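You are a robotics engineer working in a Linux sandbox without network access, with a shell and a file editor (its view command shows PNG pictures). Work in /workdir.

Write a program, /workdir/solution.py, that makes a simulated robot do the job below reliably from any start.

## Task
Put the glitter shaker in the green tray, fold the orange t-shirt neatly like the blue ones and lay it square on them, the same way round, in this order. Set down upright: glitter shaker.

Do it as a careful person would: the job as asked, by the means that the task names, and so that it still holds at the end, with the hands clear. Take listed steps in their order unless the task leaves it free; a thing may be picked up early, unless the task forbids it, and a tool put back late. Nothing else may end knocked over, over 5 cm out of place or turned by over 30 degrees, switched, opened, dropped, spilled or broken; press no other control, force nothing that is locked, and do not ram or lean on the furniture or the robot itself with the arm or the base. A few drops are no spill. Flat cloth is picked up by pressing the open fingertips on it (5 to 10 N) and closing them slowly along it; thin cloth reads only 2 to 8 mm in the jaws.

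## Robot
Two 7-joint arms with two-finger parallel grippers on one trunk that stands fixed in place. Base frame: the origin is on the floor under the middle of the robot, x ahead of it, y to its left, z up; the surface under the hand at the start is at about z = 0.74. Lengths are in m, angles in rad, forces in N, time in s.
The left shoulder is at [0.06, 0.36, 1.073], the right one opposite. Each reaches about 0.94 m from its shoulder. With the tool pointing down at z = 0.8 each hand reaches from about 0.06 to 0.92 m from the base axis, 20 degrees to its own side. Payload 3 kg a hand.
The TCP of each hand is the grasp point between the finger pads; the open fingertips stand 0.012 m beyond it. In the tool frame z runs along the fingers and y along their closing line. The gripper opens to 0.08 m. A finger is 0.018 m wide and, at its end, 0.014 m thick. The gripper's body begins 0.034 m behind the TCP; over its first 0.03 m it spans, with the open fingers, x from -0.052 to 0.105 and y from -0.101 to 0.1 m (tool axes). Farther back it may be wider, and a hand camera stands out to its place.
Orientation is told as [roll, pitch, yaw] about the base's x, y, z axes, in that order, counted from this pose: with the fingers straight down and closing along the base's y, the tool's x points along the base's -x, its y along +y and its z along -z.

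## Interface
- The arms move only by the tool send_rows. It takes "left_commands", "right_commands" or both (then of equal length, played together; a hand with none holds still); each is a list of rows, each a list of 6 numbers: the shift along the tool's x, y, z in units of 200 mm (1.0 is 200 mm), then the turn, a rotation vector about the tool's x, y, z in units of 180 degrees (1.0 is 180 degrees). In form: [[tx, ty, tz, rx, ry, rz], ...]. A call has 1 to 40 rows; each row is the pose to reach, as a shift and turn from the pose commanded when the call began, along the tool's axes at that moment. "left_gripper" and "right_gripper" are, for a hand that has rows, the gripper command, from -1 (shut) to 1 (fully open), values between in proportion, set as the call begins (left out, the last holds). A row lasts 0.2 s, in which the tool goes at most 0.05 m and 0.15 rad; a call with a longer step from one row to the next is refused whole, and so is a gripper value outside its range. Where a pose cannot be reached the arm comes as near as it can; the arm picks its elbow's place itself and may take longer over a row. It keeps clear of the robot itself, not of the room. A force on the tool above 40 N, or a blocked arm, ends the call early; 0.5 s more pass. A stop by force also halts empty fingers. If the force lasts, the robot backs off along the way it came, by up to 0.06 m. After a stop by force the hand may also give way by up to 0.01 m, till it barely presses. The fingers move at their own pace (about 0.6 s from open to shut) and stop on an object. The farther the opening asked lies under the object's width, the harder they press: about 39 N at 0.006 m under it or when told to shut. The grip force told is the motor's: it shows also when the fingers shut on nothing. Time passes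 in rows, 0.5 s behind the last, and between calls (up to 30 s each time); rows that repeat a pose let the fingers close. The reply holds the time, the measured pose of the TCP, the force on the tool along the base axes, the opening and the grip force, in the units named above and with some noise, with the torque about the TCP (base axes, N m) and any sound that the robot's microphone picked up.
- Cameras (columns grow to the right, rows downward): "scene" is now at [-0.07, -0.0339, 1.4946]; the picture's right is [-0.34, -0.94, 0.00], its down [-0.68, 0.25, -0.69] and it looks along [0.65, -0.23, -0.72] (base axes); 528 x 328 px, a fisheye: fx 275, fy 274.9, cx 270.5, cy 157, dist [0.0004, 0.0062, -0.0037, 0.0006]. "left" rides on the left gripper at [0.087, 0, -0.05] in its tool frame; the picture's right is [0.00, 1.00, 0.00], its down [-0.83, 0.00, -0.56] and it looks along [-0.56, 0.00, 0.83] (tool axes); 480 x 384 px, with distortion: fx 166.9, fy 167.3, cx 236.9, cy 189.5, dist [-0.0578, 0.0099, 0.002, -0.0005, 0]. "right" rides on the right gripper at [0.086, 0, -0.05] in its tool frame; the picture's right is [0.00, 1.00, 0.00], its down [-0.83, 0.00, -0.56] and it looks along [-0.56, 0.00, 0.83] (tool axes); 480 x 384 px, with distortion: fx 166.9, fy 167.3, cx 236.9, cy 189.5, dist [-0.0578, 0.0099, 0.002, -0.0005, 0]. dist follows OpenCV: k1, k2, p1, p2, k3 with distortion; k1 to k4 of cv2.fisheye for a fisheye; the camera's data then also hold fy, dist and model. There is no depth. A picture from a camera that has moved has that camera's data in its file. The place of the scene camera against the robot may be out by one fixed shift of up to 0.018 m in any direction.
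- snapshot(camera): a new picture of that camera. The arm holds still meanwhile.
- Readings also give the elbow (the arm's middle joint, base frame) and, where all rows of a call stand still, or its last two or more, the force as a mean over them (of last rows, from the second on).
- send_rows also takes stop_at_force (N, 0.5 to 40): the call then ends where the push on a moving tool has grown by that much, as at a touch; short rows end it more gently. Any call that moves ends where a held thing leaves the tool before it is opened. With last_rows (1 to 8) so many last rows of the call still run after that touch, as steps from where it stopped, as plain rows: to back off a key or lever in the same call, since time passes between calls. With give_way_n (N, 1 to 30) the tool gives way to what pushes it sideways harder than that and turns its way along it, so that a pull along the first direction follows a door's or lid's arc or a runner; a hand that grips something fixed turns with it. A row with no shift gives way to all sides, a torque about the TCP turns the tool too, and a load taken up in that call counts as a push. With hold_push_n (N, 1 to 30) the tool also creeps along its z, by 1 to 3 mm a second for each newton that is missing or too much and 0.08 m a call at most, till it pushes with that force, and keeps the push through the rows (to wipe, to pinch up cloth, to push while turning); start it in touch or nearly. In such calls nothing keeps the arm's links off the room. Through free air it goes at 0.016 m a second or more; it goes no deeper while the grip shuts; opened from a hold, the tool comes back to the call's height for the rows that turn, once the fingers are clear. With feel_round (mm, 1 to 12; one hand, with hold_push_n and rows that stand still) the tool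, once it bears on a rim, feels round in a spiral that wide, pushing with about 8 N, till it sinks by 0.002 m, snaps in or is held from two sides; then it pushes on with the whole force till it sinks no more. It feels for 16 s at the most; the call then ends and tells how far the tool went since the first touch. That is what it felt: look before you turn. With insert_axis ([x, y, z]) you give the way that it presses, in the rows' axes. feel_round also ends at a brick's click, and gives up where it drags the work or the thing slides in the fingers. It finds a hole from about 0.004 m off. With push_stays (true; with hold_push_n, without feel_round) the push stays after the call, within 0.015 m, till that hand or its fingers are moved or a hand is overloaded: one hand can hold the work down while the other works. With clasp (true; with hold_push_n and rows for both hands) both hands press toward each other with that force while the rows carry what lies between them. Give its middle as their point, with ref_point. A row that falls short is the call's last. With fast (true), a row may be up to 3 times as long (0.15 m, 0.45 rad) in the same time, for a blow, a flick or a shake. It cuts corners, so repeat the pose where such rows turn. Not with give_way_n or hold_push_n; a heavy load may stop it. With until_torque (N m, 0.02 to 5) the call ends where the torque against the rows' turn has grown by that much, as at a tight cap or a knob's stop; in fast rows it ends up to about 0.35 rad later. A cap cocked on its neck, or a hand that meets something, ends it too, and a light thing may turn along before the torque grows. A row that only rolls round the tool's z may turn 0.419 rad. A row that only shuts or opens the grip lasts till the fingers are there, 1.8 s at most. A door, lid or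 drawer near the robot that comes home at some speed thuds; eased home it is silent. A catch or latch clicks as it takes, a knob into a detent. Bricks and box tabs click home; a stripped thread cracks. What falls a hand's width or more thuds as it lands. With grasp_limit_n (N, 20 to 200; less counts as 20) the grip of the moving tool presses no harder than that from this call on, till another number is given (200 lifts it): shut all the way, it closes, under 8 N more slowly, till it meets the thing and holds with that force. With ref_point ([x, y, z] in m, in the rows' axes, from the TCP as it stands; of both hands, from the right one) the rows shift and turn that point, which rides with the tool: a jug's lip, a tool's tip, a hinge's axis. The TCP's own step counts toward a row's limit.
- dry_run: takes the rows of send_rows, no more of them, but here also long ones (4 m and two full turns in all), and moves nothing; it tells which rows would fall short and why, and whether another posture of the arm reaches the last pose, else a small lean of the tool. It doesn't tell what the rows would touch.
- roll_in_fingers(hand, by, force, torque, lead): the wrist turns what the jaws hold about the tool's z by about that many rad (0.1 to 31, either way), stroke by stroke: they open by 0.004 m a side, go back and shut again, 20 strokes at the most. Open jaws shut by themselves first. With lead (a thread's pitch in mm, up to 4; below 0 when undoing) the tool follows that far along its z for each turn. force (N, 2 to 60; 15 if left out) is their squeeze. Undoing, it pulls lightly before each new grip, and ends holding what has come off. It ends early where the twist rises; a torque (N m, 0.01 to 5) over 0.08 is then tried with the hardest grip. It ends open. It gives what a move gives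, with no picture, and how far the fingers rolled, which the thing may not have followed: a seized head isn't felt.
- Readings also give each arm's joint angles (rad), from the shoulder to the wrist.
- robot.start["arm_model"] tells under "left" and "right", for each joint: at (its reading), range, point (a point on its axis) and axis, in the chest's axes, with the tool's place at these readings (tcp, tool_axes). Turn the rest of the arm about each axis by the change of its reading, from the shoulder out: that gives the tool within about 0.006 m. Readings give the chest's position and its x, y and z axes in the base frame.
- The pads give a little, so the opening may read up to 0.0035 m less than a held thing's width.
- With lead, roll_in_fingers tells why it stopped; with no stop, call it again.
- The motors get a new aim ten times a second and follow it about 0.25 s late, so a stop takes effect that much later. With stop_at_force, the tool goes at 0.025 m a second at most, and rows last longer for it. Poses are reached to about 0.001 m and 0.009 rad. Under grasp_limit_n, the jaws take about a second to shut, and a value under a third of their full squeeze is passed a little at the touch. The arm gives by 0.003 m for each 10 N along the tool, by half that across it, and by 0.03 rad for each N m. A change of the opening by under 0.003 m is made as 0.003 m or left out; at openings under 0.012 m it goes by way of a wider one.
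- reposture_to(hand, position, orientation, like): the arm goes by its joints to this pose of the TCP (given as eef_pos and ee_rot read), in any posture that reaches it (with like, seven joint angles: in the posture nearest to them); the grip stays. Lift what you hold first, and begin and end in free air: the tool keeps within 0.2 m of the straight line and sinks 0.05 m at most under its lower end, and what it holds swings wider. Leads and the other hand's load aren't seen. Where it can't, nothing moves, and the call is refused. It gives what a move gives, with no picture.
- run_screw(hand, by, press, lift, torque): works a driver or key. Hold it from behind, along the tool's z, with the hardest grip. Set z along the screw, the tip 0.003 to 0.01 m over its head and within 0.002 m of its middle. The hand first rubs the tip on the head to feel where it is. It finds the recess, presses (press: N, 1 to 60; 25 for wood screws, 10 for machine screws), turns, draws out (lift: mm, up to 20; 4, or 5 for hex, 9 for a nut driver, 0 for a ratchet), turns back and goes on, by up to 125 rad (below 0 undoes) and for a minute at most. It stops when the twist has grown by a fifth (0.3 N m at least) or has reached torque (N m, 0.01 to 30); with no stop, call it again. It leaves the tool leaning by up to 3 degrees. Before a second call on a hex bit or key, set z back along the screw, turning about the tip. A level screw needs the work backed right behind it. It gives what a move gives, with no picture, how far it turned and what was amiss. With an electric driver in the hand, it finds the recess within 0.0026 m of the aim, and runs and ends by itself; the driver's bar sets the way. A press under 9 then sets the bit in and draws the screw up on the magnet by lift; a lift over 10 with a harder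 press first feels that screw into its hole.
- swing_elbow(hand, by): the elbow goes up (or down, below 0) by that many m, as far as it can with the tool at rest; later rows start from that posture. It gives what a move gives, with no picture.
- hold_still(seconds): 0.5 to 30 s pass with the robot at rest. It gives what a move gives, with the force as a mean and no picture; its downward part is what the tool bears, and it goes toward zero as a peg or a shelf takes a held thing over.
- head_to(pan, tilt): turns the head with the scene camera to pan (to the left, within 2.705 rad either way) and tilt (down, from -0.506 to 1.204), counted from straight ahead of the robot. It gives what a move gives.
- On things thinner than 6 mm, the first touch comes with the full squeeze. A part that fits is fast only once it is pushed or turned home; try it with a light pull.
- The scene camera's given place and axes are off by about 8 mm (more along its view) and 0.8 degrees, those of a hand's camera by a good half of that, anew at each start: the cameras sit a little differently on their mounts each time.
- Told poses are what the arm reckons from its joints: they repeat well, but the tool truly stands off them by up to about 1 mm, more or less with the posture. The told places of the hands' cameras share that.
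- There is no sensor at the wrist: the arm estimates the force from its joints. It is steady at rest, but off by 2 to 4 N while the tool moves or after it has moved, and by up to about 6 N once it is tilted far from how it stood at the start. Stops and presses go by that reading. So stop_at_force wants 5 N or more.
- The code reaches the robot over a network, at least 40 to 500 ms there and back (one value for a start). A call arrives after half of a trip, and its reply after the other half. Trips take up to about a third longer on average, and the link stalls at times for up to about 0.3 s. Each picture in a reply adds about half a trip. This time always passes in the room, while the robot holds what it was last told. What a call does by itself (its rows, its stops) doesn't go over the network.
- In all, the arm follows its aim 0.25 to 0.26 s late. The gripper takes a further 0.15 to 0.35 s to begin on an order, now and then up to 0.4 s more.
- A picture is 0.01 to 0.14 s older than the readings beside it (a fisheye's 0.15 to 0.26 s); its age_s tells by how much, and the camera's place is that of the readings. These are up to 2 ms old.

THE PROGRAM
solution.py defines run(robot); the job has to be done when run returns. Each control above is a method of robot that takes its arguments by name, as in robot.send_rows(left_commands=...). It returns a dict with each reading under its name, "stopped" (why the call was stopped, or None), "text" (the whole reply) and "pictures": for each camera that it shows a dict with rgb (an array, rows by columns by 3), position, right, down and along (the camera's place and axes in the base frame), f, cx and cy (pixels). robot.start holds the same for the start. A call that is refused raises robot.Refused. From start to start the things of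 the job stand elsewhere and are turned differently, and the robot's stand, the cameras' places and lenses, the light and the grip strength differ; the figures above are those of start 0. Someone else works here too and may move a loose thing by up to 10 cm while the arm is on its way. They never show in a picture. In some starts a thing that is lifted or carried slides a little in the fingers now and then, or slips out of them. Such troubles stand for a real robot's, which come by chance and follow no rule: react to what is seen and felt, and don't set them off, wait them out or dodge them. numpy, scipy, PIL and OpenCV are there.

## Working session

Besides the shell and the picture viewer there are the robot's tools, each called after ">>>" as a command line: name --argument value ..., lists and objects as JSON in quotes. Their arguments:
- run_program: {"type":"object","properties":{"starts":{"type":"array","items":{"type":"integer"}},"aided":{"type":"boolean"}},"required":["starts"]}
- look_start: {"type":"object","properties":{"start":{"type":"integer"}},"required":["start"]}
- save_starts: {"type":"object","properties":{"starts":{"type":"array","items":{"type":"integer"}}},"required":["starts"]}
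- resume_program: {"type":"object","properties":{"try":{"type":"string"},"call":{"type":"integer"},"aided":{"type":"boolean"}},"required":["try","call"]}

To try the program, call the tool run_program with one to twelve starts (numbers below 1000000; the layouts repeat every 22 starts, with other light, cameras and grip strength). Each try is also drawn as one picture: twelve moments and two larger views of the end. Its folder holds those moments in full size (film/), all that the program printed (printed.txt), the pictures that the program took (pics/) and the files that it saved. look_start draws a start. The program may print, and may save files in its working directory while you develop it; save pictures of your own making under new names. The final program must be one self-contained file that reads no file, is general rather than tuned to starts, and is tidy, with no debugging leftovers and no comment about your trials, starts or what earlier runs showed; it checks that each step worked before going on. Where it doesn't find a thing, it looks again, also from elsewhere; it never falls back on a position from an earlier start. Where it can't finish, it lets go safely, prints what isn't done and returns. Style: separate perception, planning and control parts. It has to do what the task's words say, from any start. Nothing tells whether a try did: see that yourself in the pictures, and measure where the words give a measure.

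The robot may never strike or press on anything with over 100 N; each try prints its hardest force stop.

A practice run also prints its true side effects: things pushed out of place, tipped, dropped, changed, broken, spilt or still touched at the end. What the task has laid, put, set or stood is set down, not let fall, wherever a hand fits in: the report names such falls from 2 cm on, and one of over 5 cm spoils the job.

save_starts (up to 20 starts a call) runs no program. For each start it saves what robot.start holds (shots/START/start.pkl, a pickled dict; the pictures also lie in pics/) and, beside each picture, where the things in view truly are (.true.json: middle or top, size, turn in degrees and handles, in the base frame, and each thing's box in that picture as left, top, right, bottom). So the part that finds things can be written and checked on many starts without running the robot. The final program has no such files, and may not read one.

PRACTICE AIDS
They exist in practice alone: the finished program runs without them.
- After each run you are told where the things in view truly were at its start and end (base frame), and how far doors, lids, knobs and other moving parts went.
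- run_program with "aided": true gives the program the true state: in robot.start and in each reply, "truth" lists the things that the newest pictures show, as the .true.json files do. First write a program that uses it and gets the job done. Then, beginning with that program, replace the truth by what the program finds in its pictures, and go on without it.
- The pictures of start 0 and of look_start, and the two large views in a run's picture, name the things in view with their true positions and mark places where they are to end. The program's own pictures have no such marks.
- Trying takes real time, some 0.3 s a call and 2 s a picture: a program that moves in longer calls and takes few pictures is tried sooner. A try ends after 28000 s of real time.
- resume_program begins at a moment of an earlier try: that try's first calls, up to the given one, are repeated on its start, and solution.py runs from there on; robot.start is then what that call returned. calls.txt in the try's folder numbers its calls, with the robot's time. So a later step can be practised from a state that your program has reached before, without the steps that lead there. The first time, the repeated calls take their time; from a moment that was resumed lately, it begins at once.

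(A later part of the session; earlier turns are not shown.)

```bash
cd /workdir; cat src/d_ctrl.py src/e_job.py src/f_run.py
```

```text
# ---------------------------------------------------------------- control

class Arms:
    """Moves the hands through poses, and keeps the pose last commanded and the last readings."""

    def __init__(self, robot):
        self.robot = robot
        self.reading = robot.start
        self.pose, self.shut = {}, dict.fromkeys(HANDS, False)
        for hand in HANDS:
            self.adopt(hand)

    def adopt(self, hand):
        axes = tool_axes(self.reading, hand)
        fingers = axes[:, 2]
        lean = way(bearing(fingers)) * np.arctan2(length(fingers[:2]), -fingers[2])
        level = Rotation.from_rotvec([-lean[1], lean[0], 0.0]).as_matrix() @ axes
        usual = -1.2 if hand == "left" else 1.2
        self.pose[hand] = Pose(self.reading[hand + "_eef_pos"], usual + wrap(bearing(-level[:, 0]) - usual), lean)

    def width(self, hand):
        return self.reading[hand + "_grip_width"]

    def rows(self, hand, path):
        start = self.pose[hand]
        back = attitude(start.yaw, start.lean).T
        return [np.r_[back @ (pose.place - start.place) / 0.2,
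                      Rotation.from_matrix(back @ attitude(pose.yaw, pose.lean)).as_rotvec() / np.pi].tolist()
                for pose in path]

    def play(self, paths, grip=None, **options):
        """Sends the paths; returns why they ended early, or None."""
        while next(iter(paths.values())):
            call = {hand + "_commands": self.rows(hand, path[:40]) for hand, path in paths.items()}
            for hand, opening in (grip or {}).items():
                call[hand + "_gripper"] = float(np.clip(2 * opening / OPEN - 1, -1, 1))
                self.shut[hand] = opening == 0.0
            self.reading = self.robot.send_rows(**call, **options)
            if self.reading["stopped"] or "approached as far" in self.reading["text"]:
                for hand in paths:
                    self.adopt(hand)
                return str(self.reading["stopped"] or "") or self.go_on(paths, **options)
            self.pose.update({hand: path[:40][-1] for hand, path in paths.items()})
            paths = {hand: path[40:] for hand, path in paths.items()}
        return None

    def go_on(self, paths, **options):
        """Plays the rest of paths of which a row fell short, unless that was by much."""
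        off = np.max([[length(pose.place - self.pose[hand].place) for pose in path] for hand, path in paths.items()], 0)
        nearest = int(np.argmin(off[:40]))
        if off[nearest] > 0.025:
            return "out of reach"
        rest = [dict(zip(paths, poses)) for poses in zip(*paths.values())][nearest + 2:]
        return self.attempt(*rest, **options) if rest else None

    def trace(self, stages, step, hands):
        now = {hand: self.pose[hand] for hand in HANDS if hand in hands or any(hand in stage for stage in stages)}
        paths = {hand: [] for hand in now}
        for stage in stages:
            goal = {hand: stage.get(hand, now[hand]) for hand in now}
            goal = {hand: Pose(g.place, g.yaw, lean_for(hand, g.place) if g.lean is None else g.lean)
                    for hand, g in goal.items()}
            count = max(max(length(goal[hand].place - a.place) / stage.get("step", step),
                            np.hypot(goal[hand].yaw - a.yaw, length(goal[hand].lean - a.lean)) / 0.135)
                        for hand, a in now.items())
            for hand, a in now.items():
                b = goal[hand]
                for s in np.linspace(0, 1, int(count) + 2)[1:]:
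                    paths[hand].append(Pose(a.place + s * (b.place - a.place), a.yaw + s * (b.yaw - a.yaw),
                                            a.lean + s * (b.lean - a.lean)))
                paths[hand] += [b] * stage.get("hold", 0)
            now = goal
        return paths

    def attempt(self, *stages, step=0.047, grip=None, **options):
        return self.play(self.trace(stages, step, grip or {}), grip, **options)

    def move(self, *stages, **options):
        ended = self.attempt(*stages, **options)
        if ended:
            raise Trouble("a move ended early: " + ended)

    def grip(self, openings, **options):
        return self.play({hand: [self.pose[hand]] for hand in openings}, openings, **options)

    def raised(self, by, hands=HANDS, level=(0.0, 0.0)):
        return {hand: self.pose[hand].shifted(level, by) for hand in hands}

    def press(self, poses):
        """Sets fingertips on cloth, and trims their height till the arm gives as it does under some 7 N."""
        self.move({hand: pose.shifted(up=0.012) for hand, pose in poses.items()}, dict(poses, step=0.006), step=0.035)
        for _ in range(3):
            give = {hand: self.reading[hand + "_eef_pos"][2] - self.pose[hand].place[2] for hand in poses}
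            trim = {hand: self.pose[hand].shifted(up=np.clip(by - 0.0022, -0.002, 0.004))
                    for hand, by in give.items() if abs(by - 0.0022) > 0.0009}
            if not trim:
                break
            self.move(trim)

    def holds_cloth(self, hand):
        return 0.0014 < self.width(hand) < 0.02

    def pinch(self, poses):
        """Pinches up cloth under the open fingers; returns the hands that got none."""
        self.press(poses)
        self.grip({hand: 0.0 for hand in poses})
        self.attempt(self.raised(0.015, poses), step=0.01)
        return [hand for hand in poses if not self.holds_cloth(hand)]

    def carry(self, *stages, step=0.04):
        """Moves cloth that is held in both hands."""
        self.move(*stages, step=step)
        if not all(self.holds_cloth(hand) for hand in HANDS):
            raise Trouble("the shirt slipped out of the fingers")

    def let_go(self, hands, level=(0.0, 0.0)):
        self.grip({hand: 0.03 for hand in hands})
        self.move(self.raised(0.01, hands, level), self.raised(0.09, hands, level), step=0.035)


class Eyes:
    """Takes pictures with the hand cameras, each corrected for how it sits on its mount."""

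    def __init__(self, robot, arms):
        self.robot, self.arms = robot, arms
        self.shifts = {hand: [] for hand in HANDS}
        for hand in HANDS:
            self.calibrate(hand, robot.start["pictures"].get(hand))

    def calibrate(self, hand, picture):
        if picture and self.arms.width(hand) > OPEN - 0.001 and len(self.shifts[hand]) < 5:
            shift = camera_shift(picture)
            if shift is not None:
                self.shifts[hand].append(shift)

    def view(self, hand):
        picture = self.robot.snapshot(camera=hand)["pictures"][hand]
        self.calibrate(hand, picture)
        return View(picture, np.median(self.shifts[hand] or [np.zeros(3)], axis=0))

    def search(self, what, find, places):
        """Looks from one pose after the other till find has an answer."""
        for hand, pose in places:
            if pose is not None:
                self.arms.move({hand: pose})
            with suppress(Trouble):
                found = find(self.view(hand))
                if found is not None:
                    return found
        raise Trouble("cannot make out " + what)


# ---------------------------------------------------------------- the job

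PARKED = {"left": Pose([0.58, 0.40, 1.02], 0.0), "right": Pose([0.62, -0.44, 1.02], 0.0)}


def posts(hand, *places, z=1.03):
    return [(hand, Pose([x, y, z], 0.0)) for x, y in places]


class Job:
    """The steps of the job, with what has been seen of the things so far."""

    def __init__(self, robot):
        self.arms = Arms(robot)
        self.eyes = Eyes(robot, self.arms)
        self.edge = self.tray = self.shaker = self.shirt = self.strip = self.waist = self.pile = self.pile_home = None
        self.obstacles, self.laden = [], False

    def survey(self):
        """Finds the table's edge, the tray and the cloth that the fingers have to keep off."""
        self.arms.move(PARKED, grip=dict.fromkeys(HANDS, OPEN))
        views = [self.eyes.view(hand) for hand in HANDS]
        line = table_edge(views)
        if line is None:
            line = self.eyes.search("the table's edge", lambda view: table_edge([view]),
                                    posts("left", (0.52, 0.3), (0.45, 0.2)))
        self.edge = line[1]
        self.tray = find_tray(views[0]) or self.see_tray()
        self.obstacles = [outline for view in views for name in ("orange", "blue")
                          for outline, _ in view.shapes(name, TABLE + 0.012, 0.004)]

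    def see_tray(self):
        return self.eyes.search("the tray", find_tray,
                                [("left", None)] + posts("left", (0.66, 0.35), (0.74, 0.45), (0.6, 0.15)))

    def see_shaker(self):
        places = [("right", None)] + posts("right", (0.55, -0.3), (0.7, -0.1), (0.72, -0.5), (0.55, -0.1))
        places += [("right", PARKED["right"])] + posts("left", (0.55, 0.1), (0.7, 0.3), (0.55, 0.4))
        return self.eyes.search("the shaker", lambda view: find_shaker(view, self.edge), places)

    def take_shaker(self, hand, foot, tilt):
        """Grasps the shaker; returns None, or where it stands if it was not there or not caught."""
        arms = self.arms
        grasp = shaker_grasp(hand, foot, self.obstacles, tilt)
        arms.move({hand: grasp.shifted(up=0.13)}, {hand: grasp.shifted(up=0.083)}, grip={hand: OPEN})
        seen = find_shaker(self.eyes.view(hand), self.edge)
        if seen is not None and length(seen - foot) > 0.008:
            return seen
        if seen is not None:
            arms.move({hand: grasp.shifted(seen - foot, 0.045)}, step=0.02)
            if not arms.attempt({hand: grasp.shifted(seen - foot)}, step=0.005, stop_at_force=10):
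                arms.grip({hand: 0.0}, grasp_limit_n=25)
                if self.holds_shaker(hand):
                    return None
            arms.grip({hand: OPEN}, grasp_limit_n=200)
        arms.move(arms.raised(0.12, [hand]), PARKED)
        return self.see_shaker()

    def holds_shaker(self, hand):
        return abs(self.arms.width(hand) - 2 * SHAKER_RADIUS) < 0.007

    def lower_shaker(self, hand, spot, floor):
        """Carries the shaker over a spot and lowers it till it touches; returns how far above the floor that was."""
        arms = self.arms
        held = arms.pose[hand]
        tilt = length(held.lean)
        yaw = bearing(at(spot, 0.0) - SHOULDER[hand]) if tilt else 0.0
        down = Pose(at(spot, floor + SHAKER_GRIP), yaw, tilt * way(yaw))
        lifted = held.at_least(TABLE + SHAKER_GRIP + 0.065)
        arms.attempt({hand: lifted}, {hand: down.shifted(up=0.065)}, {hand: down.shifted(up=0.035)})
        if not self.holds_shaker(hand):
            return 0.0
        arms.attempt({hand: down.shifted(up=-0.006)}, step=0.004, stop_at_force=5)
        return arms.pose[hand].place[2] - down.place[2]

    def release_shaker(self, hand):
        self.arms.grip({hand: 0.058}, grasp_limit_n=200)
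        self.arms.move(self.arms.raised(0.03, [hand]), self.arms.raised(0.11, [hand]), step=0.03)

    def stand_in_tray(self):
        """Stands the held shaker in the tray; an early touch means that it slid in the fingers or met a moved tray."""
        if self.lower_shaker("left", self.tray.origin, TRAY_FLOOR) > 0.005:
            self.arms.move(self.arms.raised(0.15, ["left"]))
            self.tray = find_tray(self.eyes.view("left")) or self.tray
            self.lower_shaker("left", self.tray.origin, TRAY_FLOOR)
        self.release_shaker("left")

    def shaker_in_tray(self):
        self.arms.move({"left": look_pose(self.tray.origin, 0.97, ahead=0.15)}, grip={"left": OPEN})
        self.tray = self.see_tray()
        foot = find_shaker(self.eyes.view("left"), self.edge, TRAY_FLOOR)
        self.shaker = self.see_shaker() if foot is None else foot
        return np.abs(self.tray.local(self.shaker)).max() < 0.04

    def place_shaker(self):
        """Moves the shaker, by way of a spot that both hands reach if the left one cannot take it where it stands."""
        foot = self.see_shaker()
        for _ in range(12):
            hand = "left" if reach("left", foot) < UPRIGHT_REACH + 0.005 else "right"
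            self.arms.move({other: PARKED[other] for other in HANDS if other != hand})
            tilt = length(lean_for(hand, at(self.tray.origin, CLEAR))) if hand == "left" else 0.0
            elsewhere = self.take_shaker(hand, foot, tilt)
            if elsewhere is not None:
                foot = elsewhere
            elif hand == "right":
                foot = handover_spot(self.edge, self.obstacles, foot)
                self.lower_shaker(hand, foot, TABLE)
                self.release_shaker(hand)
            else:
                self.stand_in_tray()
                if self.shaker_in_tray():
                    return
                foot = self.shaker
        raise Trouble("the shaker is not in the tray")

    def see_shirt(self, hand, places, z=TABLE + 0.006):
        def whole_shirt(view):
            outline, whole = find_shirt(view, z)
            return outline if whole else None
        return self.eyes.search("the whole shirt", whole_shirt, posts(hand, *places, z=1.05))

    def take_sleeve(self, hand, pose, angle):
        """Looks at a sleeve from close by and pinches it."""
        height, opening = (0.017, 0.04) if hand == "left" else (0.008, 0.052)
        for _ in range(5):
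            places = [(hand, look_pose(pose.place[:2], z, pose.yaw)) for z in (0.91, 1.03)]
            outline = self.eyes.search("a sleeve", lambda view: find_shirt(view, TABLE + height)[0], places)
            expected, pose = pose, sleeve_pinch(hand, outline, angle)
            if length(pose.place - expected.place) > 0.03:
                continue
            if hand == "left":
                lacking = room_lacking(pose, self.tray)
                if lacking:
                    self.arms.move(self.arms.raised(0.0, ["right"], -(lacking + 0.015) * way(angle)), step=0.02)
                    continue
                pose = touching(hand, pose.place, pose.yaw, opening, lean_over(pose.place[:2], pose.yaw, self.shaker))
            self.arms.move({hand: pose.shifted(up=0.08)}, grip={hand: opening})
            if not self.arms.pinch({hand: pose}):
                return
            self.arms.let_go([hand])
        raise Trouble("cannot get hold of the sleeves")

    def take_sleeves(self):
        heap = self.see_shirt("left", [(0.64, 0.08), (0.7, 0.0), (0.56, 0.1), (0.7, 0.2)], TABLE + 0.012)
        angle = main_axis(heap, QUARTER) - 0.05
        poses = {hand: sleeve_pinch(hand, heap, angle) for hand in HANDS}
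        self.arms.move({hand: look_pose(pose.place[:2], 0.91, pose.yaw) for hand, pose in poses.items()})
        for hand in ("right", "left"):
            self.take_sleeve(hand, poses[hand], angle)

    def take_hem(self, y):
        places = posts("right", (self.edge + 0.07, y + 0.09), (self.edge + 0.12, y + 0.03), z=0.93)
        for _ in range(3):
            pose = hem_pinch(self.eyes.search("the hem", lambda view: find_shirt(view, TABLE + 0.003)[0], places))
            self.arms.move({"right": pose.shifted(up=0.05)}, grip={"right": 0.04})
            if not self.arms.pinch({"right": pose}):
                return
            self.arms.let_go(["right"])
        raise Trouble("cannot get hold of the hem")

    def spread_shirt(self):
        """Shakes the shirt out by its sleeves, and ends holding it by one sleeve and the hem corner below that."""
        arms = self.arms
        self.take_sleeves()
        self.shirt = folding_place(self.edge, self.tray)
        y = self.shirt.point(SHIRT_LONG - 0.25)[1]
        arms.carry(arms.raised(0.08), *shake_out(y, self.edge))
        arms.carry({"right": Pose([0.86, y - 0.21, PILE_TOP + 0.02], QUARTER)})
        arms.let_go(["right"])
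        self.take_hem(y)

    def fold_near_side(self):
        """Lays the shirt face down across the table and folds the held side in."""
        rise, lay, fold = lay_sideways(self.shirt)
        self.arms.carry(*rise, step=0.045)
        self.arms.carry(*lay[:1])
        self.arms.carry(*lay[1:])
        self.arms.carry(*fold, step=0.03)
        self.arms.let_go(HANDS)

    def see_half_folded(self):
        y = self.shirt.point(SHIRT_LONG / 2)[1]
        self.arms.move({"right": Pose([0.66, y - 0.35, 0.95], QUARTER / 2)})
        outline = self.see_shirt("left", [(0.67, y), (0.62, y + 0.05), (0.72, y)])
        planned, self.shirt = self.shirt, fit_half_folded(outline, self.shirt)
        if length(self.shirt.point(SHIRT_LONG) - planned.point(SHIRT_LONG)) > 0.045:
            raise Trouble("the collar does not lie flat")
        return outline

    def fold_far_side(self):
        arms = self.arms
        for _ in range(3):
            outline = self.see_half_folded()
            held, poses = far_side_holds(self.shirt, outline)
            arms.move({"left": poses["left"].shifted(up=0.12)}, {hand: poses[hand].shifted(up=0.06) for hand in HANDS},
                      grip=dict.fromkeys(HANDS, 0.036))
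            if not arms.pinch(poses):
                yaws = {hand: poses[hand].yaw for hand in HANDS}
                arms.carry(*fold_over(self.shirt, held, yaws, FAR_LOSS), step=0.03)
                arms.let_go(HANDS)
                self.strip = self.shirt.moved(SHIRT_LONG, 0.0, -np.pi)
                return self.see_strip()
            arms.let_go(HANDS)
        raise Trouble("cannot get hold of the far side")

    def see_folded_sides(self, fit, frame, x, y):
        """Looks at the strip from over a place, and fits its frame; it has to be about as wide as the pile."""
        def find(view):
            outline = find_shirt(view, TABLE + 0.009)[0]
            if outline is None:
                return None
            found, wide = fit(outline, frame)
            return found if abs(wide - STRIP_WIDE) < 0.055 else None
        return self.eyes.search("a shirt with both sides folded in", find,
                                posts("left", (x, y), (x - 0.05, y + 0.05), (x + 0.05, y), z=1.04))

    def see_strip(self):
        x, y = self.strip.point(0.15)
        self.arms.move({"right": Pose([0.64, y - 0.45, 0.97], QUARTER / 2)})
        self.strip = self.see_folded_sides(fit_strip, self.strip, x, y)

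    def see_waist(self):
        x, y = self.waist.origin
        self.arms.move({"right": Pose([0.66, y - 0.36, 1.0], QUARTER / 2)})
        self.waist = self.see_folded_sides(fit_waist, self.waist, x + 0.06, y)

    def turn_strip(self):
        """Slides the strip round under pressed fingertips, till both hands can take its shoulders."""
        arms = self.arms
        stop = strip_stop(self.strip, self.edge, self.shaker)
        for _ in range(2):
            path = [turning_presses(between(self.strip, stop, share), self.shaker) for share in np.linspace(0, 1, 11)]
            arms.move({"left": path[0]["left"].shifted(up=0.12)},
                      {hand: path[0][hand].shifted(up=0.06) for hand in HANDS}, grip={"left": 0.05, "right": 0.06})
            arms.press(path[0])
            trim = {hand: arms.pose[hand].place[2] - path[0][hand].place[2] for hand in HANDS}
            arms.move(*[{hand: poses[hand].shifted(up=trim[hand]) for hand in HANDS} for poses in path[1:]], step=0.03)
            arms.move(arms.raised(0.08))
            self.strip = stop
            self.see_strip()
            if length(self.strip.origin - stop.origin) < 0.04 and abs(self.strip.angle - stop.angle) < 0.25:
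                return
        raise Trouble("the shirt does not slide round")

    def pinch_strip(self, what, where, u, spacing, look):
        """Pinches all layers of the strip with both hands; where gives its frame as last seen."""
        for _ in range(3):
            poses = pair(where(), u, TABLE + 0.015, *spacing)
            self.arms.move({"left": poses["left"].shifted(up=0.13)},
                           {hand: poses[hand].shifted(up=0.09) for hand in HANDS}, grip=dict.fromkeys(HANDS, 0.055))
            if not self.arms.pinch(poses):
                return
            self.arms.let_go(HANDS)
            look()
        raise Trouble("cannot get hold of " + what)

    def turn_face_up(self):
        """Hangs the strip from its shoulders and lays it out the other way up, collar away from the robot."""
        self.pinch_strip("the shoulders", lambda: self.strip, SHOULDER_PINCH, SHOULDER_PAIR, self.see_strip)
        place = turning_place(self.tray, self.shaker)
        rise, lay = turn_over(self.strip, place, self.edge)
        self.arms.carry(*rise)
        self.arms.carry(*lay, step=0.03)
        self.arms.let_go(HANDS, (0.01, 0.0))
        self.waist = place.moved(-WAIST_PINCH)
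        self.see_waist()

    def see_over_pile(self, what, find, near):
        x, y = near
        return self.eyes.search(what, find, posts("right", (x - 0.05, y), (x - 0.14, y + 0.08), (x, y - 0.08)))

    def see_pile(self):
        """Finds the pile again, by the folded shirt once that covers it."""
        if self.laden:
            self.pile = square_up(self.see_bundle(), self.pile.angle)[0]
        else:
            self.pile = self.see_over_pile("the pile", lambda view: find_pile(view, self.pile.angle), self.pile.origin)

    def see_bundle(self):
        return self.see_over_pile("the folded shirt", find_bundle, self.pile.origin)

    def push_pile(self, travel, turn):
        """Slides the pile along an arc with the side of the open fingers, and looks where it got to.

        With the shirt on top it goes in one brisk stroke, since cloth creeps on a pile that is nudged along.
        """
        arms = self.arms
        above, beside, along = push_path(self.pile, travel, turn)
        arms.move(*above, grip={"right": OPEN})
        if not arms.attempt(beside, step=0.01, stop_at_force=8):
            pace = dict(step=0.026) if self.laden else dict(step=0.015, stop_at_force=18)
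            if not arms.attempt(*along, **pace):
                self.pile = pushed(self.pile, travel, turn)
        back = -np.sign(travel) * 0.025 * self.pile.axes[1]
        arms.move(arms.raised(0.003, ["right"], back), arms.raised(0.12, ["right"], back))
        self.see_pile()

    def fetch_pile(self):
        self.arms.move({"left": PARKED["left"]})
        self.pile = self.pile_home = self.see_over_pile("the pile", find_pile, PARKED["right"].place[:2] + [0.11, 0.0])
        for _ in range(4):
            self.push_pile(*fetching_push(self.pile, self.waist, self.edge))
            if laying_reach(self.pile) < FULL_REACH - 0.035:
                return
        if laying_reach(self.pile) > FULL_REACH - 0.015:
            raise Trouble("cannot bring the pile within reach")

    def lay_on_pile(self):
        """Lifts the strip at its waist, so that it hangs folded in half, and lays it on the pile."""
        arms = self.arms
        self.pinch_strip("the waist", lambda: self.waist, 0.0, WAIST_PAIR, self.see_waist)
        rise, lay = lay_folded(self.waist, self.pile)
        arms.carry(*rise)
        arms.carry(*lay, step=0.025)
        self.laden = True
        arms.let_go(HANDS, -0.015 * self.pile.axes[0])
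        arms.move(*smoothing_pats(self.pile), grip=dict.fromkeys(HANDS, 0.012))
        arms.move(arms.raised(0.08), {"left": PARKED["left"]}, grip=dict.fromkeys(HANDS, OPEN))
        off = misfit(self.see_bundle(), self.pile)
        if off > NEAT:
            raise Trouble(f"an edge of the folded shirt lies {100 * off:.1f} cm off that of the pile")

    def pile_is_home(self):
        return self.pile is None or (length(self.pile.origin - self.pile_home.origin) < 0.03
                                     and abs(self.pile.angle - self.pile_home.angle) < 0.35)

    def return_pile(self):
        for _ in range(4):
            if not self.pile_is_home():
                self.arms.move({"left": PARKED["left"]})
                self.push_pile(*returning_push(self.pile, self.pile_home))
        if not self.pile_is_home():
            raise Trouble("it does not slide there")

    def last_look(self):
        if not self.shaker_in_tray():
            raise Trouble("it no longer stands there")
        self.arms.move(PARKED)

    def put_down(self):
        """Sets down whatever the hands hold, on the table before the robot, and lifts them clear."""
        arms = self.arms
        for hand in HANDS:
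            if arms.shut[hand] and self.holds_shaker(hand):
                self.lower_shaker(hand, handover_spot(self.edge, self.obstacles, arms.pose[hand].place[:2]), TABLE)
                self.release_shaker(hand)
        holding = {hand: arms.pose[hand] for hand in HANDS if arms.shut[hand] and arms.holds_cloth(hand)}
        if holding:
            arms.attempt(*lay_anywhere(holding, self.edge), stop_at_force=15)
        arms.grip(dict.fromkeys(HANDS, 0.05), grasp_limit_n=200)
        arms.attempt({hand: pose.at_least(CLEAR + 0.08) for hand, pose in arms.pose.items()})


def run(robot):
    def do(task, *steps):
        try:
            for step in steps:
                step()
        except (Trouble, robot.Refused) as trouble:
            print(f"Not done: {task} ({trouble}).")
            return False
        return True

    job = Job(robot)
    tasks = [("put the shaker in the tray", job.survey, job.place_shaker),
             ("fold the shirt's sides in", job.spread_shirt, job.fold_near_side, job.fold_far_side),
             ("fold the shirt in half and lay it on the pile",
              job.turn_strip, job.turn_face_up, job.fetch_pile, job.lay_on_pile)]
    while tasks and do(*tasks[0]):
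        del tasks[0]
    if tasks:
        for task, *_ in tasks[1:]:
            print(f"Not done: {task}.")
        do("let go of what the hands hold", job.put_down)
    pile_back = do("slide the pile back to its place", job.return_pile)
    if not tasks and do("leave the shaker in the tray", job.last_look) and pile_back:
        print("The job is done.")
```

```bash
cd /workdir; cat src/z_dev.py; cat dev/b.sh dev/rs.sh dev/final.sh dev/mkst.py dev/t23.py dev/t24.py dev/judge.py tmp/q2.py; ls runs | tail -30
```

```text
# ================= development harness
import os, pickle, time, traceback
START = int(os.path.basename(os.getcwd()).split('start')[-1]) if 'start' in os.path.basename(os.getcwd()) else -1
FILM = set(); import sys; _out = sys.stdout
PICS = {}; TAG = ['x', 0]; T0 = time.time()
def brief(truth):
    out = []
    for t in truth or []:
        n = t['name']
        if n == 'orange t-shirt': out.append('shirt ABCD %s N %s' % (t['own_corners'], t['neck']))
        elif n in ('glitter shaker', 'small tray', 'folded blue t-shirt'): out.append('%s %s %s %s' % (n[:7], t['centre'], t['yaw'], t.get('tilt')))
    return ' | '.join(out)
class Spy:
    def __init__(s, robot): s.r = robot; s.start = robot.start; s.Refused = robot.Refused; s.calls = 0
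    def __getattr__(s, k): return getattr(s.r, k)
    def send_rows(s, **kw):
        r = s.r.send_rows(**kw); s.calls += 1
        hs = [h for h in HANDS if h + '_commands' in kw]
        print('  %d t%.0f n%d' % (s.calls, r['clock'], len(kw[hs[0] + '_commands'])), *['%s%s F%s w%s' % (h[0], r[h + '_eef_pos'], r[h + '_contact_force'], r[h + '_grip_width']) for h in hs])
        for l in r['text'].split('\n'):
            if l and not l.startswith(('stops so far', 'left_', 'right_', 'chest', 'head', 'clock', 'left joints', 'right joints', 'truth')): print('  >>', l[:260])
        if TAG[0] in FILM and len(kw[hs[0] + '_commands']) > 6: s.snapshot('scene')
        return r
    def snapshot(s, camera):
        r = s.r.snapshot(camera=camera); s.calls += 1
        name = '%s%d%s' % (TAG[0], TAG[1], camera[0]); TAG[1] += 1
        p = dict(r['pictures'][camera]); p['things'] = r.get('truth'); PICS[name] = p; p['name'] = name; s.last = p
        for t in r.get('truth') or []:
            if t['name'] == 'orange t-shirt': p['truth'] = t
        print('  %d PIC' % s.calls, name, brief(r.get('truth')))
        return r
_view = Eyes.view
def view(self, hand):
    v = _view(self, hand); p = self.robot.last; p['told'] = p['position']; p['position'] = v.eye; p['shift'] = v.shift
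    return v
Eyes.view = view
def _noisy(f):
    def g(*a):
        r = f(*a); print('strip', r[0].origin, np.degrees(r[0].angle), r[1]); return r
    return g
fit_strip, fit_waist = _noisy(fit_strip), _noisy(fit_waist)
_misfit = misfit
def misfit(*a):
    r = _misfit(*a); print('note misfit', r); return r
def state(job):
    d = {k: (('F', v.origin, v.angle) if isinstance(v, Frame) else v) for k, v in job.__dict__.items() if k not in ('arms', 'eyes')}
    return dict(job=d, shifts=job.eyes.shifts, pose={h: (p.place, p.yaw, p.lean) for h, p in job.arms.pose.items()})
def restore(job, st):
    for k, v in st['job'].items(): setattr(job, k, Frame(v[1], v[2]) if isinstance(v, tuple) and len(v) == 3 and isinstance(v[0], str) else v)
    job.eyes.shifts = st['shifts']; job.arms.pose.update({h: Pose(*p) for h, p in st['pose'].items()})
def dev_run(robot, steps, st=None):
    spy = Spy(robot); robot.start.setdefault('pictures', {}); job = Job(spy); states = {}
    sys.stdout = open('log.txt', 'w', buffering=1); verdict = 'DONE'
    if st: restore(job, st)
    else: robot.head_to(pan=0.0, tilt=0.7); spy.calls += 1
    try:
        for tag, step in steps:
            TAG[:] = [tag, 0]; print('== %s call %d real %.0f' % (tag, spy.calls, time.time() - T0))
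            states[tag] = dict(state(job), call=spy.calls)
            getattr(job, step)() if isinstance(step, str) else step(job)
        states['end'] = dict(state(job), call=spy.calls)
        print('DONE real %.0f' % (time.time() - T0))
    except Exception as e:
        print('FAIL', tag, repr(e)); traceback.print_exc(file=sys.stdout); verdict = 'FAIL %s %r' % (tag, e)
    pickle.dump(PICS, open('pics.pkl', 'wb')); pickle.dump(states, open('states.pkl', 'wb'))
    sys.stdout = _out; print(verdict[:160])
def overview(job):
    y = job.shirt.origin[1]
    job.arms.move(dict(left=Pose([0.66, y + 0.35, 1.04], 0.0), right=Pose([0.66, y + 0.04, 1.04], 0.0)))
    job.eyes.view('left'); job.eyes.view('right')
def top_view(job):
    x, y = job.pile.origin
    job.arms.move(dict(left=PARKED['left']), dict(right=Pose([x - 0.02, y, 1.02], 0.0)), grip={'right': OPEN})
    job.eyes.view('right')
    job.arms.robot.last['pile'] = (job.pile.origin, job.pile.angle)
    T = job.arms.robot.last['things'] or []
    blue = sorted([t for t in T if 'blue' in t['name']], key=lambda t: -t['centre'][2])
    P = Frame(blue[0]['centre'], np.radians(blue[0]['yaw'] + 90)) if blue else job.pile
    job.arms.robot.last['pile'] = (P.origin, P.angle)
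    for t in T:
        if 'orange' in t['name']: print('bundle', (1000 * P.local(np.array(t['corners'])[:, :2])).round().astype(int).tolist(), 'neck', (1000 * P.local(t['neck'][:2])).round().astype(int).tolist(), 'top', t['top_z'], 'home', (1000 * (P.origin - job.pile_home.origin)).round().astype(int).tolist(), round(np.degrees(P.angle - job.pile_home.angle)))
STEPS = [('a','survey'),('b','place_shaker'),('c','spread_shirt'),('d','fold_near_side'),('e','fold_far_side'),('f','turn_strip'),('g','turn_face_up'),('h','fetch_pile'),('i','lay_on_pile'),('j',top_view),('k','return_pile'),('l',top_view),('m','last_look')]
cd /workdir; cat src/a_geom.py src/b_see.py src/c_plan.py src/d_ctrl.py src/e_job.py src/z_dev.py dev/$1.py > solution.py; python3 -m pyflakes solution.py 2>/dev/null | head; python3 -c "exec(open('solution.py').read())"; date
# rs.sh RUN_START TAG exp : build with state embedded as ST
cd /workdir; python3 - "$1" "$2" <<'P'
import sys,pickle,base64
st=pickle.load(open('/workdir/runs/%s/states.pkl'%sys.argv[1],'rb'))[sys.argv[2]]
open('/workdir/tmp/st.py','w').write('import base64\nST=pickle.loads(base64.b64decode(%r))\n'%base64.b64encode(pickle.dumps(st)))
print('call',st['call'])
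P
cat src/a_geom.py src/b_see.py src/c_plan.py src/d_ctrl.py src/e_job.py src/z_dev.py tmp/st.py dev/$3.py > solution.py; python3 -c "exec(open('solution.py').read())"; date
cd /workdir; cat src/a_geom.py src/b_see.py src/c_plan.py src/d_ctrl.py src/e_job.py src/f_run.py > solution.py; python3 -m pyflakes solution.py 2>/dev/null | head; python3 -c "exec(open('solution.py').read())"; wc -l solution.py; date
# mkst.py RUN_START : states.pkl for an unaided try, rebuilt from its pictures (tags g, h, i, k)
exec(open('/workdir/src/a_geom.py').read()+open('/workdir/src/b_see.py').read()+open('/workdir/src/c_plan.py').read())
import sys,glob,json,pickle
from PIL import Image
def load(f):
    d=json.load(open(f[:-4]+'.json')); d['rgb']=np.array(Image.open(f).convert('RGB')); return d
d='/workdir/runs/'+sys.argv[1]
snaps=[int(l.split()[0]) for l in open(d+'/calls.txt') if 'snapshot' in l]
fs=[f for f in sorted(glob.glob(d+'/pics/*.png')) if not f.split('/')[-1].startswith('000')]
assert len(snaps)==len(fs),(len(snaps),len(fs))
sh={}
for h in HANDS:
    q=[camera_shift(load(f)) for f in sorted(glob.glob(d+'/pics/*_%s.png'%h))[:2]]; sh[h]=[x for x in q if x is not None]
V=lambda f: View(load(f),np.median(sh[f.split('_')[-1][:-4]],axis=0))
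F=lambda f:('F',f.origin,f.angle)
edge=table_edge([V(fs[0]),V(fs[1])])[1]
job=dict(edge=edge,obstacles=[],laden=False); states={}
def keep(tag,call): states[tag]=dict(job=dict(job),shifts=sh,pose={},call=call); print(tag,call)
high=[(c,f) for c,f in zip(snaps,fs) if f.endswith('left.png') and abs(load(f)['position'][2]-1.09)<0.003]
tf=[f for f in fs if f.endswith('left.png') and abs(load(f)['position'][2]-1.02)<0.003][0]
tray=find_tray(V(tf)); shaker=find_shaker(V(tf),edge,TRAY_FLOOR); job.update(tray=F(tray),shaker=shaker)
c,f=high[-2]; o=find_shirt(V(f),TABLE+0.009)[0]; a=main_axis(o,STRIP_HEADING); g=Frame(middle(o),a); g=g.moved(g.local(o)[:,0].min()+0.02)
job['strip']=F(fit_strip(o,g)[0]); keep('g',c)
c,f=high[-1]; job['waist']=F(fit_waist(find_shirt(V(f),TABLE+0.009)[0],turning_place(tray,shaker).moved(-WAIST_PINCH))[0]); keep('h',c)
pile=None
for c2,f in zip(snaps,fs):
    if c2<=c or not f.endswith('right.png'): continue
    q=find_pile(V(f),0.0 if pile is None else pile.angle+0.3)
    if q is None:
        job['laden']=True; keep('k',c2); break
    if pile is None: job['pile_home']=F(q)
    pile=q; job['pile']=F(q); keep('i',c2)
pickle.dump(states,open(d+'/states.pkl','wb'))
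def rel(job):
    job.eyes.view('right')
    T = job.arms.robot.last['things'] or []
    blue = sorted([t for t in T if 'blue' in t['name']], key=lambda t: -t['centre'][2])
    if not blue: return
    P = Frame(blue[0]['centre'], np.radians(blue[0]['yaw'] + 90))
    for t in T:
        if 'orange' in t['name']: print('rel', blue[0]['centre'], blue[0]['yaw'], blue[0].get('tilt'), 'mid', (1000 * P.local(t['centre'][:2])).round().tolist(), 'neck', (1000 * P.local(t['neck'][:2])).round().tolist(), 'tcp', (1000 * P.local(job.arms.reading['right_eef_pos'][:2])).round().tolist())
def back(job):
    arms = job.arms
    travel, turn = returning_push(job.pile, job.pile_home)
    above, beside, along = push_path(job.pile, travel, turn)
    arms.move(*above, grip={"right": OPEN})
    arms.attempt(beside, step=0.01, stop_at_force=8)
    arms.attempt(*along, **OPT)
    job.pile = pushed(job.pile, travel, turn)
    back = -np.sign(travel) * 0.025 * job.pile.axes[1]
    arms.move(arms.raised(0.003, ["right"], back), arms.raised(0.12, ["right"], back))
def run(robot):
    dev_run(robot, [('k', back), ('l', top_view)], ST)
    print([l for l in open('log.txt') if l.startswith('bundle')])
OPT = dict(step=0.022)
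SHOULDER_PAIR, SHOULDER_PINCH = ((0.12, 0.28), 0.026) if START % 2 else ((0.10, 0.33), 0.028)
WAIST_PINCH = 0.207 - SHOULDER_PINCH
NEAT = 0.06
_carry = Arms.carry
def carry(self, *stages, **kw):
    _carry(self, *stages, **kw)
    if TAG[0] in 'gi' and not any(k.startswith(TAG[0]) for k in PICS):
        self.robot.snapshot('right'); self.robot.snapshot('left')
Arms.carry = carry
def run(robot):
    dev_run(robot, STEPS)
# judge.py RUN start:x:y:yaw ...   (true top blue shirt at the end)
exec(open('/workdir/src/a_geom.py').read()+open('/workdir/src/b_see.py').read())
import sys,glob,json
from PIL import Image
def load(f):
    d=json.load(open(f[:-4]+'.json')); d['rgb']=np.array(Image.open(f).convert('RGB')); return d
run=sys.argv[1]; ims=[]; res=0.00105; N=int(0.32/res)
for a in sys.argv[2:]:
    s,x,y,yaw=a.split(':'); P=Frame([float(x),float(y)],np.radians(float(yaw)+90))
    fs=sorted(glob.glob('/workdir/runs/%s_start%s/pics/*_right.png'%(run,s)))
    sh=[camera_shift(load(f)) for f in fs[:2]+fs[-2:]]; sh=np.median([q for q in sh if q is not None] or [np.zeros(3)],axis=0)
    v=View(load(fs[-1]),sh)
    g=(np.arange(N)-N/2)*res; U,V=np.meshgrid(-g,-g,indexing='ij'); W=P.world(np.stack([U,V],-1).reshape(-1,2))
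    px=v.project(np.c_[W,np.full(len(W),0.79)]).reshape(N,N,2).astype(np.float32)
    im=cv2.remap(v.rgb,px[...,0],px[...,1],cv2.INTER_CUBIC); im=np.clip(im*(190/np.percentile(im,90)),0,255).astype(np.uint8).copy()
    h=N//2; cv2.rectangle(im,(h-int(0.1075/res),h-int(0.122/res)),(h+int(0.1075/res),h+int(0.122/res)),(0,255,255),1)
    cv2.putText(im,s,(4,16),0,0.55,(255,255,255),2); ims.append(im)
    p=P.local(find_bundle(v))*1000
    w=lambda lo,hi:(lambda q:'%d..%d=%d'%(q.min(),q.max(),np.ptp(q)))(p[(p[:,0]>lo)&(p[:,0]<hi),1])
    print(s,'u %d..%d=%d'%(p[:,0].min(),p[:,0].max(),np.ptp(p[:,0])),'v',w(-200,200),'| fold',w(-100,-70),'mid',w(-20,20),'collar',w(60,100))
cols=4
while len(ims)%cols: ims.append(np.zeros_like(ims[0]))
Image.fromarray(np.vstack([np.hstack(ims[i:i+cols]) for i in range(0,len(ims),cols)])).save('/workdir/tmp/b.png')
import glob,re,sys
for d in sorted(sum([glob.glob('runs/%s*'%r) for r in sys.argv[1:]],[])):
    try: L=open(d+'/log.txt').read()
    except Exception: continue
    def widths(tag):
        m=re.search(r'== %s call.*?(?=\n== |\Z)'%tag,L,re.S)
        if not m: return None
        w=[(float(a),float(b)) for a,b in re.findall(r'l\[.*?w([\d.]+) r\[.*?w([\d.]+)',m.group(0))]
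        w=[x for x in w if max(x)<0.0115]
        return '%.1f %.1f'%(w[1][0]*1000,w[1][1]*1000) if len(w)>1 else None
    b=re.findall(r'^bundle (\[\[.*?\]\]) neck (\[.*?\])',L,re.M)
    s=''
    if b:
        c=eval(b[0][0]); far=sorted([p for p in c if p[0]>0],key=lambda p:-p[1]); n=eval(b[0][1])[1]
        s='shoulders from neck L %d R %d  width %d  (L %d R %d)'%(far[0][1]-n,n-far[-1][1],far[0][1]-far[-1][1],far[0][1],far[-1][1])
    print('%-9s'%d[5:].replace('start',''),'shoulder pinch',widths('g'),' waist pinch',widths('i'),' ',s)
069_start243
070_start239
071_start239
072_start14
072_start15
072_start17
072_start19
072_start226
072_start232
072_start233
072_start236
072_start237
072_start238
072_start239
072_start240
073_start237
074_start237
075_start237
076_start12
076_start14
076_start15
076_start21
076_start226
076_start233
076_start236
076_start237
076_start238
076_start239
076_start240
076_start241
```

```bash
cd /workdir; python3 tmp/q2.py 056 057 058 059 060 061 062 072 076 2>/dev/null | head -90
```

```text
056_0     shoulder pinch 3.4 4.0  waist pinch 4.6 7.4   shoulders from neck L 109 R 94  width 203  (L 105 R -98)
056_1     shoulder pinch 2.2 3.8  waist pinch 6.1 7.8   shoulders from neck L 104 R 101  width 205  (L 109 R -96)
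056_10    shoulder pinch 3.6 3.8  waist pinch 7.1 7.3   shoulders from neck L 101 R 96  width 197  (L 100 R -97)
056_11    shoulder pinch 4.7 5.0  waist pinch 7.1 5.0   shoulders from neck L 100 R 124  width 224  (L 106 R -118)
056_2     shoulder pinch 6.7 4.3  waist pinch 4.3 7.5   shoulders from neck L 129 R 102  width 231  (L 122 R -109)
056_3     shoulder pinch 4.7 5.1  waist pinch 8.6 4.7   shoulders from neck L 103 R 116  width 219  (L 94 R -125)
056_4     shoulder pinch 3.7 5.3  waist pinch 7.5 4.5   shoulders from neck L 109 R 120  width 229  (L 104 R -125)
056_5     shoulder pinch 2.5 6.5  waist pinch 5.0 6.2   shoulders from neck L 109 R 98  width 207  (L 120 R -87)
056_6     shoulder pinch 3.3 3.7  waist pinch 7.5 6.6   shoulders from neck L 90 R 97  width 187  (L 93 R -94)
056_7     shoulder pinch 4.7 4.7  waist pinch 7.0 4.9   shoulders from neck L 107 R 110  width 217  (L 113 R -104)
056_8     shoulder pinch 4.4 3.7  waist pinch 4.6 7.5   shoulders from neck L 107 R 105  width 212  (L 113 R -99)
056_9     shoulder pinch 5.9 6.5  waist pinch 6.2 7.0   shoulders from neck L 110 R 116  width 226  (L 111 R -115)
057_4     shoulder pinch None  waist pinch 7.5 4.3   shoulders from neck L 115 R 119  width 234  (L 108 R -126)
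058_4     shoulder pinch None  waist pinch 6.7 6.7   shoulders from neck L 109 R 99  width 208  (L 105 R -103)
059_4     shoulder pinch None  waist pinch 7.6 5.8   shoulders from neck L 117 R 105  width 222  (L 115 R -107)
060_12    shoulder pinch 3.7 4.6  waist pinch 6.6 7.7   shoulders from neck L 97 R 116  width 213  (L 123 R -90)
060_13    shoulder pinch 4.1 6.7  waist pinch 6.3 5.2   shoulders from neck L 95 R 124  width 219  (L 108 R -111)
060_14    shoulder pinch 3.4 4.0  waist pinch 6.5 5.0   shoulders from neck L 88 R 127  width 215  (L 89 R -126)
060_15    shoulder pinch 3.4 3.9  waist pinch 7.2 3.1   shoulders from neck L 99 R 155  width 254  (L 117 R -137)
060_16    shoulder pinch 4.2 4.0  waist pinch 5.9 7.6   shoulders from neck L 97 R 115  width 212  (L 113 R -99)
060_17    shoulder pinch 4.6 3.8  waist pinch 7.3 6.6   shoulders from neck L 105 R 120  width 225  (L 108 R -117)
060_18    shoulder pinch 5.1 4.2  waist pinch 5.9 7.3   shoulders from neck L 92 R 123  width 215  (L 114 R -101)
060_19    shoulder pinch 4.7 4.2  waist pinch 5.7 6.5   shoulders from neck L 102 R 110  width 212  (L 98 R -114)
060_20    shoulder pinch 4.9 6.3  waist pinch 6.1 6.3   shoulders from neck L 99 R 107  width 206  (L 107 R -99)
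060_21    shoulder pinch 3.5 3.5  waist pinch 4.3 3.5   shoulders from neck L 100 R 127  width 227  (L 116 R -111)
060_3     shoulder pinch 6.2 3.1  waist pinch 4.3 7.4   shoulders from neck L 110 R 112  width 222  (L 118 R -104)
060_5     shoulder pinch 7.7 4.0  waist pinch 6.5 8.1   shoulders from neck L 100 R 120  width 220  (L 114 R -106)
062_11    shoulder pinch 4.7 4.3  waist pinch 5.3 6.8   shoulders from neck L 88 R 96  width 184  (L 95 R -89)
062_12    shoulder pinch 6.4 4.4  waist pinch 6.4 5.7   shoulders from neck L 112 R 99  width 211  (L 99 R -112)
062_14    shoulder pinch 3.4 3.5  waist pinch 6.0 4.8   shoulders from neck L 96 R 105  width 201  (L 105 R -96)
062_15    shoulder pinch 8.3 3.7  waist pinch 5.9 7.5   shoulders from neck L 62 R 91  width 153  (L 74 R -79)
062_16    shoulder pinch 6.7 4.4  waist pinch 7.1 6.3   shoulders from neck L 104 R 101  width 205  (L 109 R -96)
062_17    shoulder pinch 4.2 3.5  waist pinch 7.0 7.3   shoulders from neck L 85 R 87  width 172  (L 88 R -84)
062_2     shoulder pinch 4.7 6.5  waist pinch 7.5 7.0   shoulders from neck L 108 R 110  width 218  (L 109 R -109)
062_21    shoulder pinch 3.9 3.9  waist pinch 7.4 6.6   shoulders from neck L 93 R 105  width 198  (L 74 R -124)
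062_3     shoulder pinch 3.5 3.9  waist pinch 8.2 7.0   shoulders from neck L 90 R 91  width 181  (L 93 R -88)
062_4     shoulder pinch 3.9 5.3  waist pinch 7.2 5.6   shoulders from neck L 95 R 106  width 201  (L 111 R -90)
062_8     shoulder pinch 3.7 4.2  waist pinch 7.3 4.4   shoulders from neck L 93 R 118  width 211  (L 91 R -120)
062_9     shoulder pinch 5.4 4.3  waist pinch 5.7 5.9   shoulders from neck L 94 R 91  width 185  (L 92 R -93)
072_14    shoulder pinch 4.1 3.8  waist pinch 7.2 4.2   shoulders from neck L 100 R 105  width 205  (L 86 R -119)
072_15    shoulder pinch 4.7 4.0  waist pinch 6.9 5.5   shoulders from neck L 101 R 110  width 211  (L 103 R -108)
072_17    shoulder pinch 3.2 3.5  waist pinch 4.2 7.3   shoulders from neck L 85 R 110  width 195  (L 107 R -88)
072_19    shoulder pinch 3.9 3.4  waist pinch 6.0 7.3   shoulders from neck L 99 R 99  width 198  (L 98 R -100)
072_226   shoulder pinch 4.0 5.3  waist pinch 4.6 7.2   shoulders from neck L 98 R 97  width 195  (L 91 R -104)
072_232   shoulder pinch 7.7 3.8  waist pinch 6.1 7.0   shoulders from neck L 100 R 99  width 199  (L 107 R -92)
072_233   shoulder pinch 4.3 4.3  waist pinch 7.0 6.2   shoulders from neck L 98 R 107  width 205  (L 95 R -110)
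072_236   shoulder pinch 3.7 4.3  waist pinch 6.7 4.7   shoulders from neck L 100 R 110  width 210  (L 92 R -118)
072_237   shoulder pinch 3.9 3.6  waist pinch 5.7 6.9   shoulders from neck L 95 R 100  width 195  (L 88 R -107)
072_238   shoulder pinch 4.8 4.1  waist pinch 7.0 6.3   shoulders from neck L 98 R 108  width 206  (L 104 R -102)
072_239   shoulder pinch 4.5 4.2  waist pinch 7.0 5.8   shoulders from neck L 99 R 98  width 197  (L 109 R -88)
072_240   shoulder pinch 4.8 4.2  waist pinch 7.8 5.4   shoulders from neck L 92 R 100  width 192  (L 93 R -99)
076_12    shoulder pinch 5.1 3.7  waist pinch 5.9 5.5   shoulders from neck L 100 R 108  width 208  (L 105 R -103)
076_14    shoulder pinch 5.0 3.5  waist pinch 7.2 7.0   shoulders from neck L 109 R 107  width 216  (L 106 R -110)
076_15    shoulder pinch 2.1 3.7  waist pinch 7.6 4.2   shoulders from neck L 116 R 109  width 225  (L 112 R -113)
076_21    shoulder pinch 3.5 3.5  waist pinch 5.1 4.3   shoulders from neck L 98 R 109  width 207  (L 104 R -103)
076_226   shoulder pinch 4.9 3.2  waist pinch 6.7 5.9   shoulders from neck L 102 R 109  width 211  (L 109 R -102)
076_233   shoulder pinch 5.9 5.1  waist pinch 7.0 6.6   shoulders from neck L 105 R 106  width 211  (L 96 R -115)
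076_236   shoulder pinch 5.5 4.3  waist pinch 6.7 5.5   shoulders from neck L 97 R 116  width 213  (L 107 R -106)
076_237   shoulder pinch 2.4 3.9  waist pinch 6.0 4.8   shoulders from neck L 56 R 111  width 167  (L 51 R -116)
076_238   shoulder pinch 4.8 3.0  waist pinch 4.4 5.6   shoulders from neck L 76 R 92  width 168  (L 72 R -96)
076_239   shoulder pinch 5.1 4.5  waist pinch 7.0 4.8   shoulders from neck L 111 R 118  width 229  (L 119 R -110)
076_240   shoulder pinch 4.8 2.4  waist pinch 7.5 4.5   shoulders from neck L 98 R 109  width 207  (L 93 R -114)
076_241   shoulder pinch 6.2 2.7  waist pinch 5.1 6.2   shoulders from neck L 98 R 108  width 206  (L 102 R -104)
```

```bash
cd /workdir; cat dev/faceup.py | head -40; cat dev/tops.py | head -40; cat dev/t22.py
```

```text
# faceup.py RUN ... : stick-out of the face-up strip
exec(open('/workdir/src/a_geom.py').read()+open('/workdir/src/b_see.py').read())
import sys,glob,json
from PIL import Image
def load(f):
    d=json.load(open(f[:-4]+'.json')); d['rgb']=np.array(Image.open(f).convert('RGB')); return d
ims=[]; res=0.0016
for run in sys.argv[1:]:
  for d in sorted(glob.glob('/workdir/runs/%s*'%run)):
    fs=sorted(glob.glob(d+'/pics/*_left.png'))
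    sh=[camera_shift(load(f)) for f in fs[:2]]; sh=np.median([q for q in sh if q is not None] or [np.zeros(3)],axis=0)
    for f in fs[::-1]:
        p=load(f)
        if abs(p['position'][2]-1.09)>0.003: continue
        v=View(p,sh); o=find_shirt(v,TABLE+0.009)[0]
        if o is None: continue
        top=o[o[:,0]>o[:,0].max()-0.02]
        if o[:,0].max()<0.86: break
        try: F,w=fit_waist(o,Frame([o[:,0].max()-0.21,(lambda y:(y.min()+y.max())/2)(o[(o[:,0]>0.62)&(o[:,0]<0.70),1])],0.0))
        except Exception as e: print(d,e); break
        q=F.local(o); q=q[q[:,0]>0.03]
        print(d[14:],'w %.0f ang %.1f  left %.0f right %.0f  end %.0f'%(w*1000,np.degrees(F.angle),q[:,1].max()*1000-w*500,-q[:,1].min()*1000-w*500,q[:,0].max()*1000))
        U,V=np.meshgrid(0.24-np.arange(170)*res,0.16-np.arange(200)*res,indexing='ij'); W=F.world(np.stack([U,V],-1).reshape(-1,2))
        px=v.project(np.c_[W,np.full(len(W),TABLE+0.009)]).reshape(170,200,2).astype(np.float32)
        im=cv2.remap(v.rgb,px[...,0],px[...,1],cv2.INTER_CUBIC); im=np.clip(im*(200/np.percentile(im,90)),0,255).astype(np.uint8).copy()
        cv2.putText(im,d[14:].replace('start',''),(2,12),0,0.4,(0,0,0),1); ims.append(im)
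        break
cols=8
while len(ims)%cols: ims.append(np.zeros_like(ims[0]))
Image.fromarray(np.vstack([np.hstack(ims[i:i+cols]) for i in range(0,len(ims),cols)])).save('/workdir/tmp/b.png')
# tops.py RUN tags starts... : top views
exec(open('/workdir/src/a_geom.py').read()+open('/workdir/src/b_see.py').read())
import sys,pickle
from PIL import Image
res=0.0016; N=200; cols=[]
for s in sys.argv[3:]:
    P=pickle.load(open('/workdir/runs/%s_start%s/pics.pkl'%(sys.argv[1],s),'rb')); col=[]
    for tag in sys.argv[2]:
        ks=[k for k in P if k.startswith(tag) and 'pile' in P[k]]
        if not ks: col.append(np.zeros((N,N,3),np.uint8)); continue
        p=P[ks[-1]]; v=View(p); pile=Frame(*p['pile'])
        g=(np.arange(N)-N/2)*res; U,V=np.meshgrid(-g,-g,indexing='ij'); W=pile.world(np.stack([U,V],-1).reshape(-1,2))
        px=v.project(np.c_[W,np.full(len(W),0.79)]).reshape(N,N,2).astype(np.float32)
        im=cv2.remap(v.rgb,px[...,0],px[...,1],cv2.INTER_CUBIC); im=np.clip(im*(190/np.percentile(im,90)),0,255).astype(np.uint8).copy()
        h=N//2; cv2.rectangle(im,(h-int(0.1075/res),h-int(0.122/res)),(h+int(0.1075/res),h+int(0.122/res)),(0,255,255),1)
        cv2.putText(im,s+tag,(2,12),0,0.4,(0,0,0),1); col.append(im)
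    cols.append(np.vstack(col))
while len(cols)>6 and len(cols)%6: cols.append(np.zeros_like(cols[0]))
Image.fromarray(np.vstack([np.hstack(cols[i:i+6]) for i in range(0,len(cols),6)])).save('/workdir/tmp/b.png')
def rel(job):
    job.eyes.view('right')
    T = job.arms.robot.last['things'] or []
    blue = sorted([t for t in T if 'blue' in t['name']], key=lambda t: -t['centre'][2])
    if not blue: return
    P = Frame(blue[0]['centre'], np.radians(blue[0]['yaw'] + 90))
    for t in T:
        if 'orange' in t['name']: print('rel', blue[0]['centre'], blue[0]['yaw'], blue[0].get('tilt'), 'mid', (1000 * P.local(t['centre'][:2])).round().tolist(), 'neck', (1000 * P.local(t['neck'][:2])).round().tolist(), 'tcp', (1000 * P.local(job.arms.reading['right_eef_pos'][:2])).round().tolist())
def back(job):
    arms = job.arms
    rel(job)
    travel, turn = returning_push(job.pile, job.pile_home)
    print('note', travel, turn, push_offset(job.pile, travel, turn))
    above, beside, along = push_path(job.pile, travel, turn)
    arms.move(*above, grip={"right": OPEN}); rel(job)
    arms.attempt(beside, step=0.01, stop_at_force=8); rel(job)
    for k in (0, 1, 3, 5, 7):
        arms.attempt(*along[k:(k + 2 if k else 1)], step=0.015, stop_at_force=18); rel(job)
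    job.pile = pushed(job.pile, travel, turn)
    back = -np.sign(travel) * 0.025 * job.pile.axes[1]
    arms.move(arms.raised(0.003, ["right"], back)); rel(job)
    arms.move(arms.raised(0.12, ["right"])); rel(job)
def run(robot):
    dev_run(robot, [('k', back), ('l', top_view)], ST)
```

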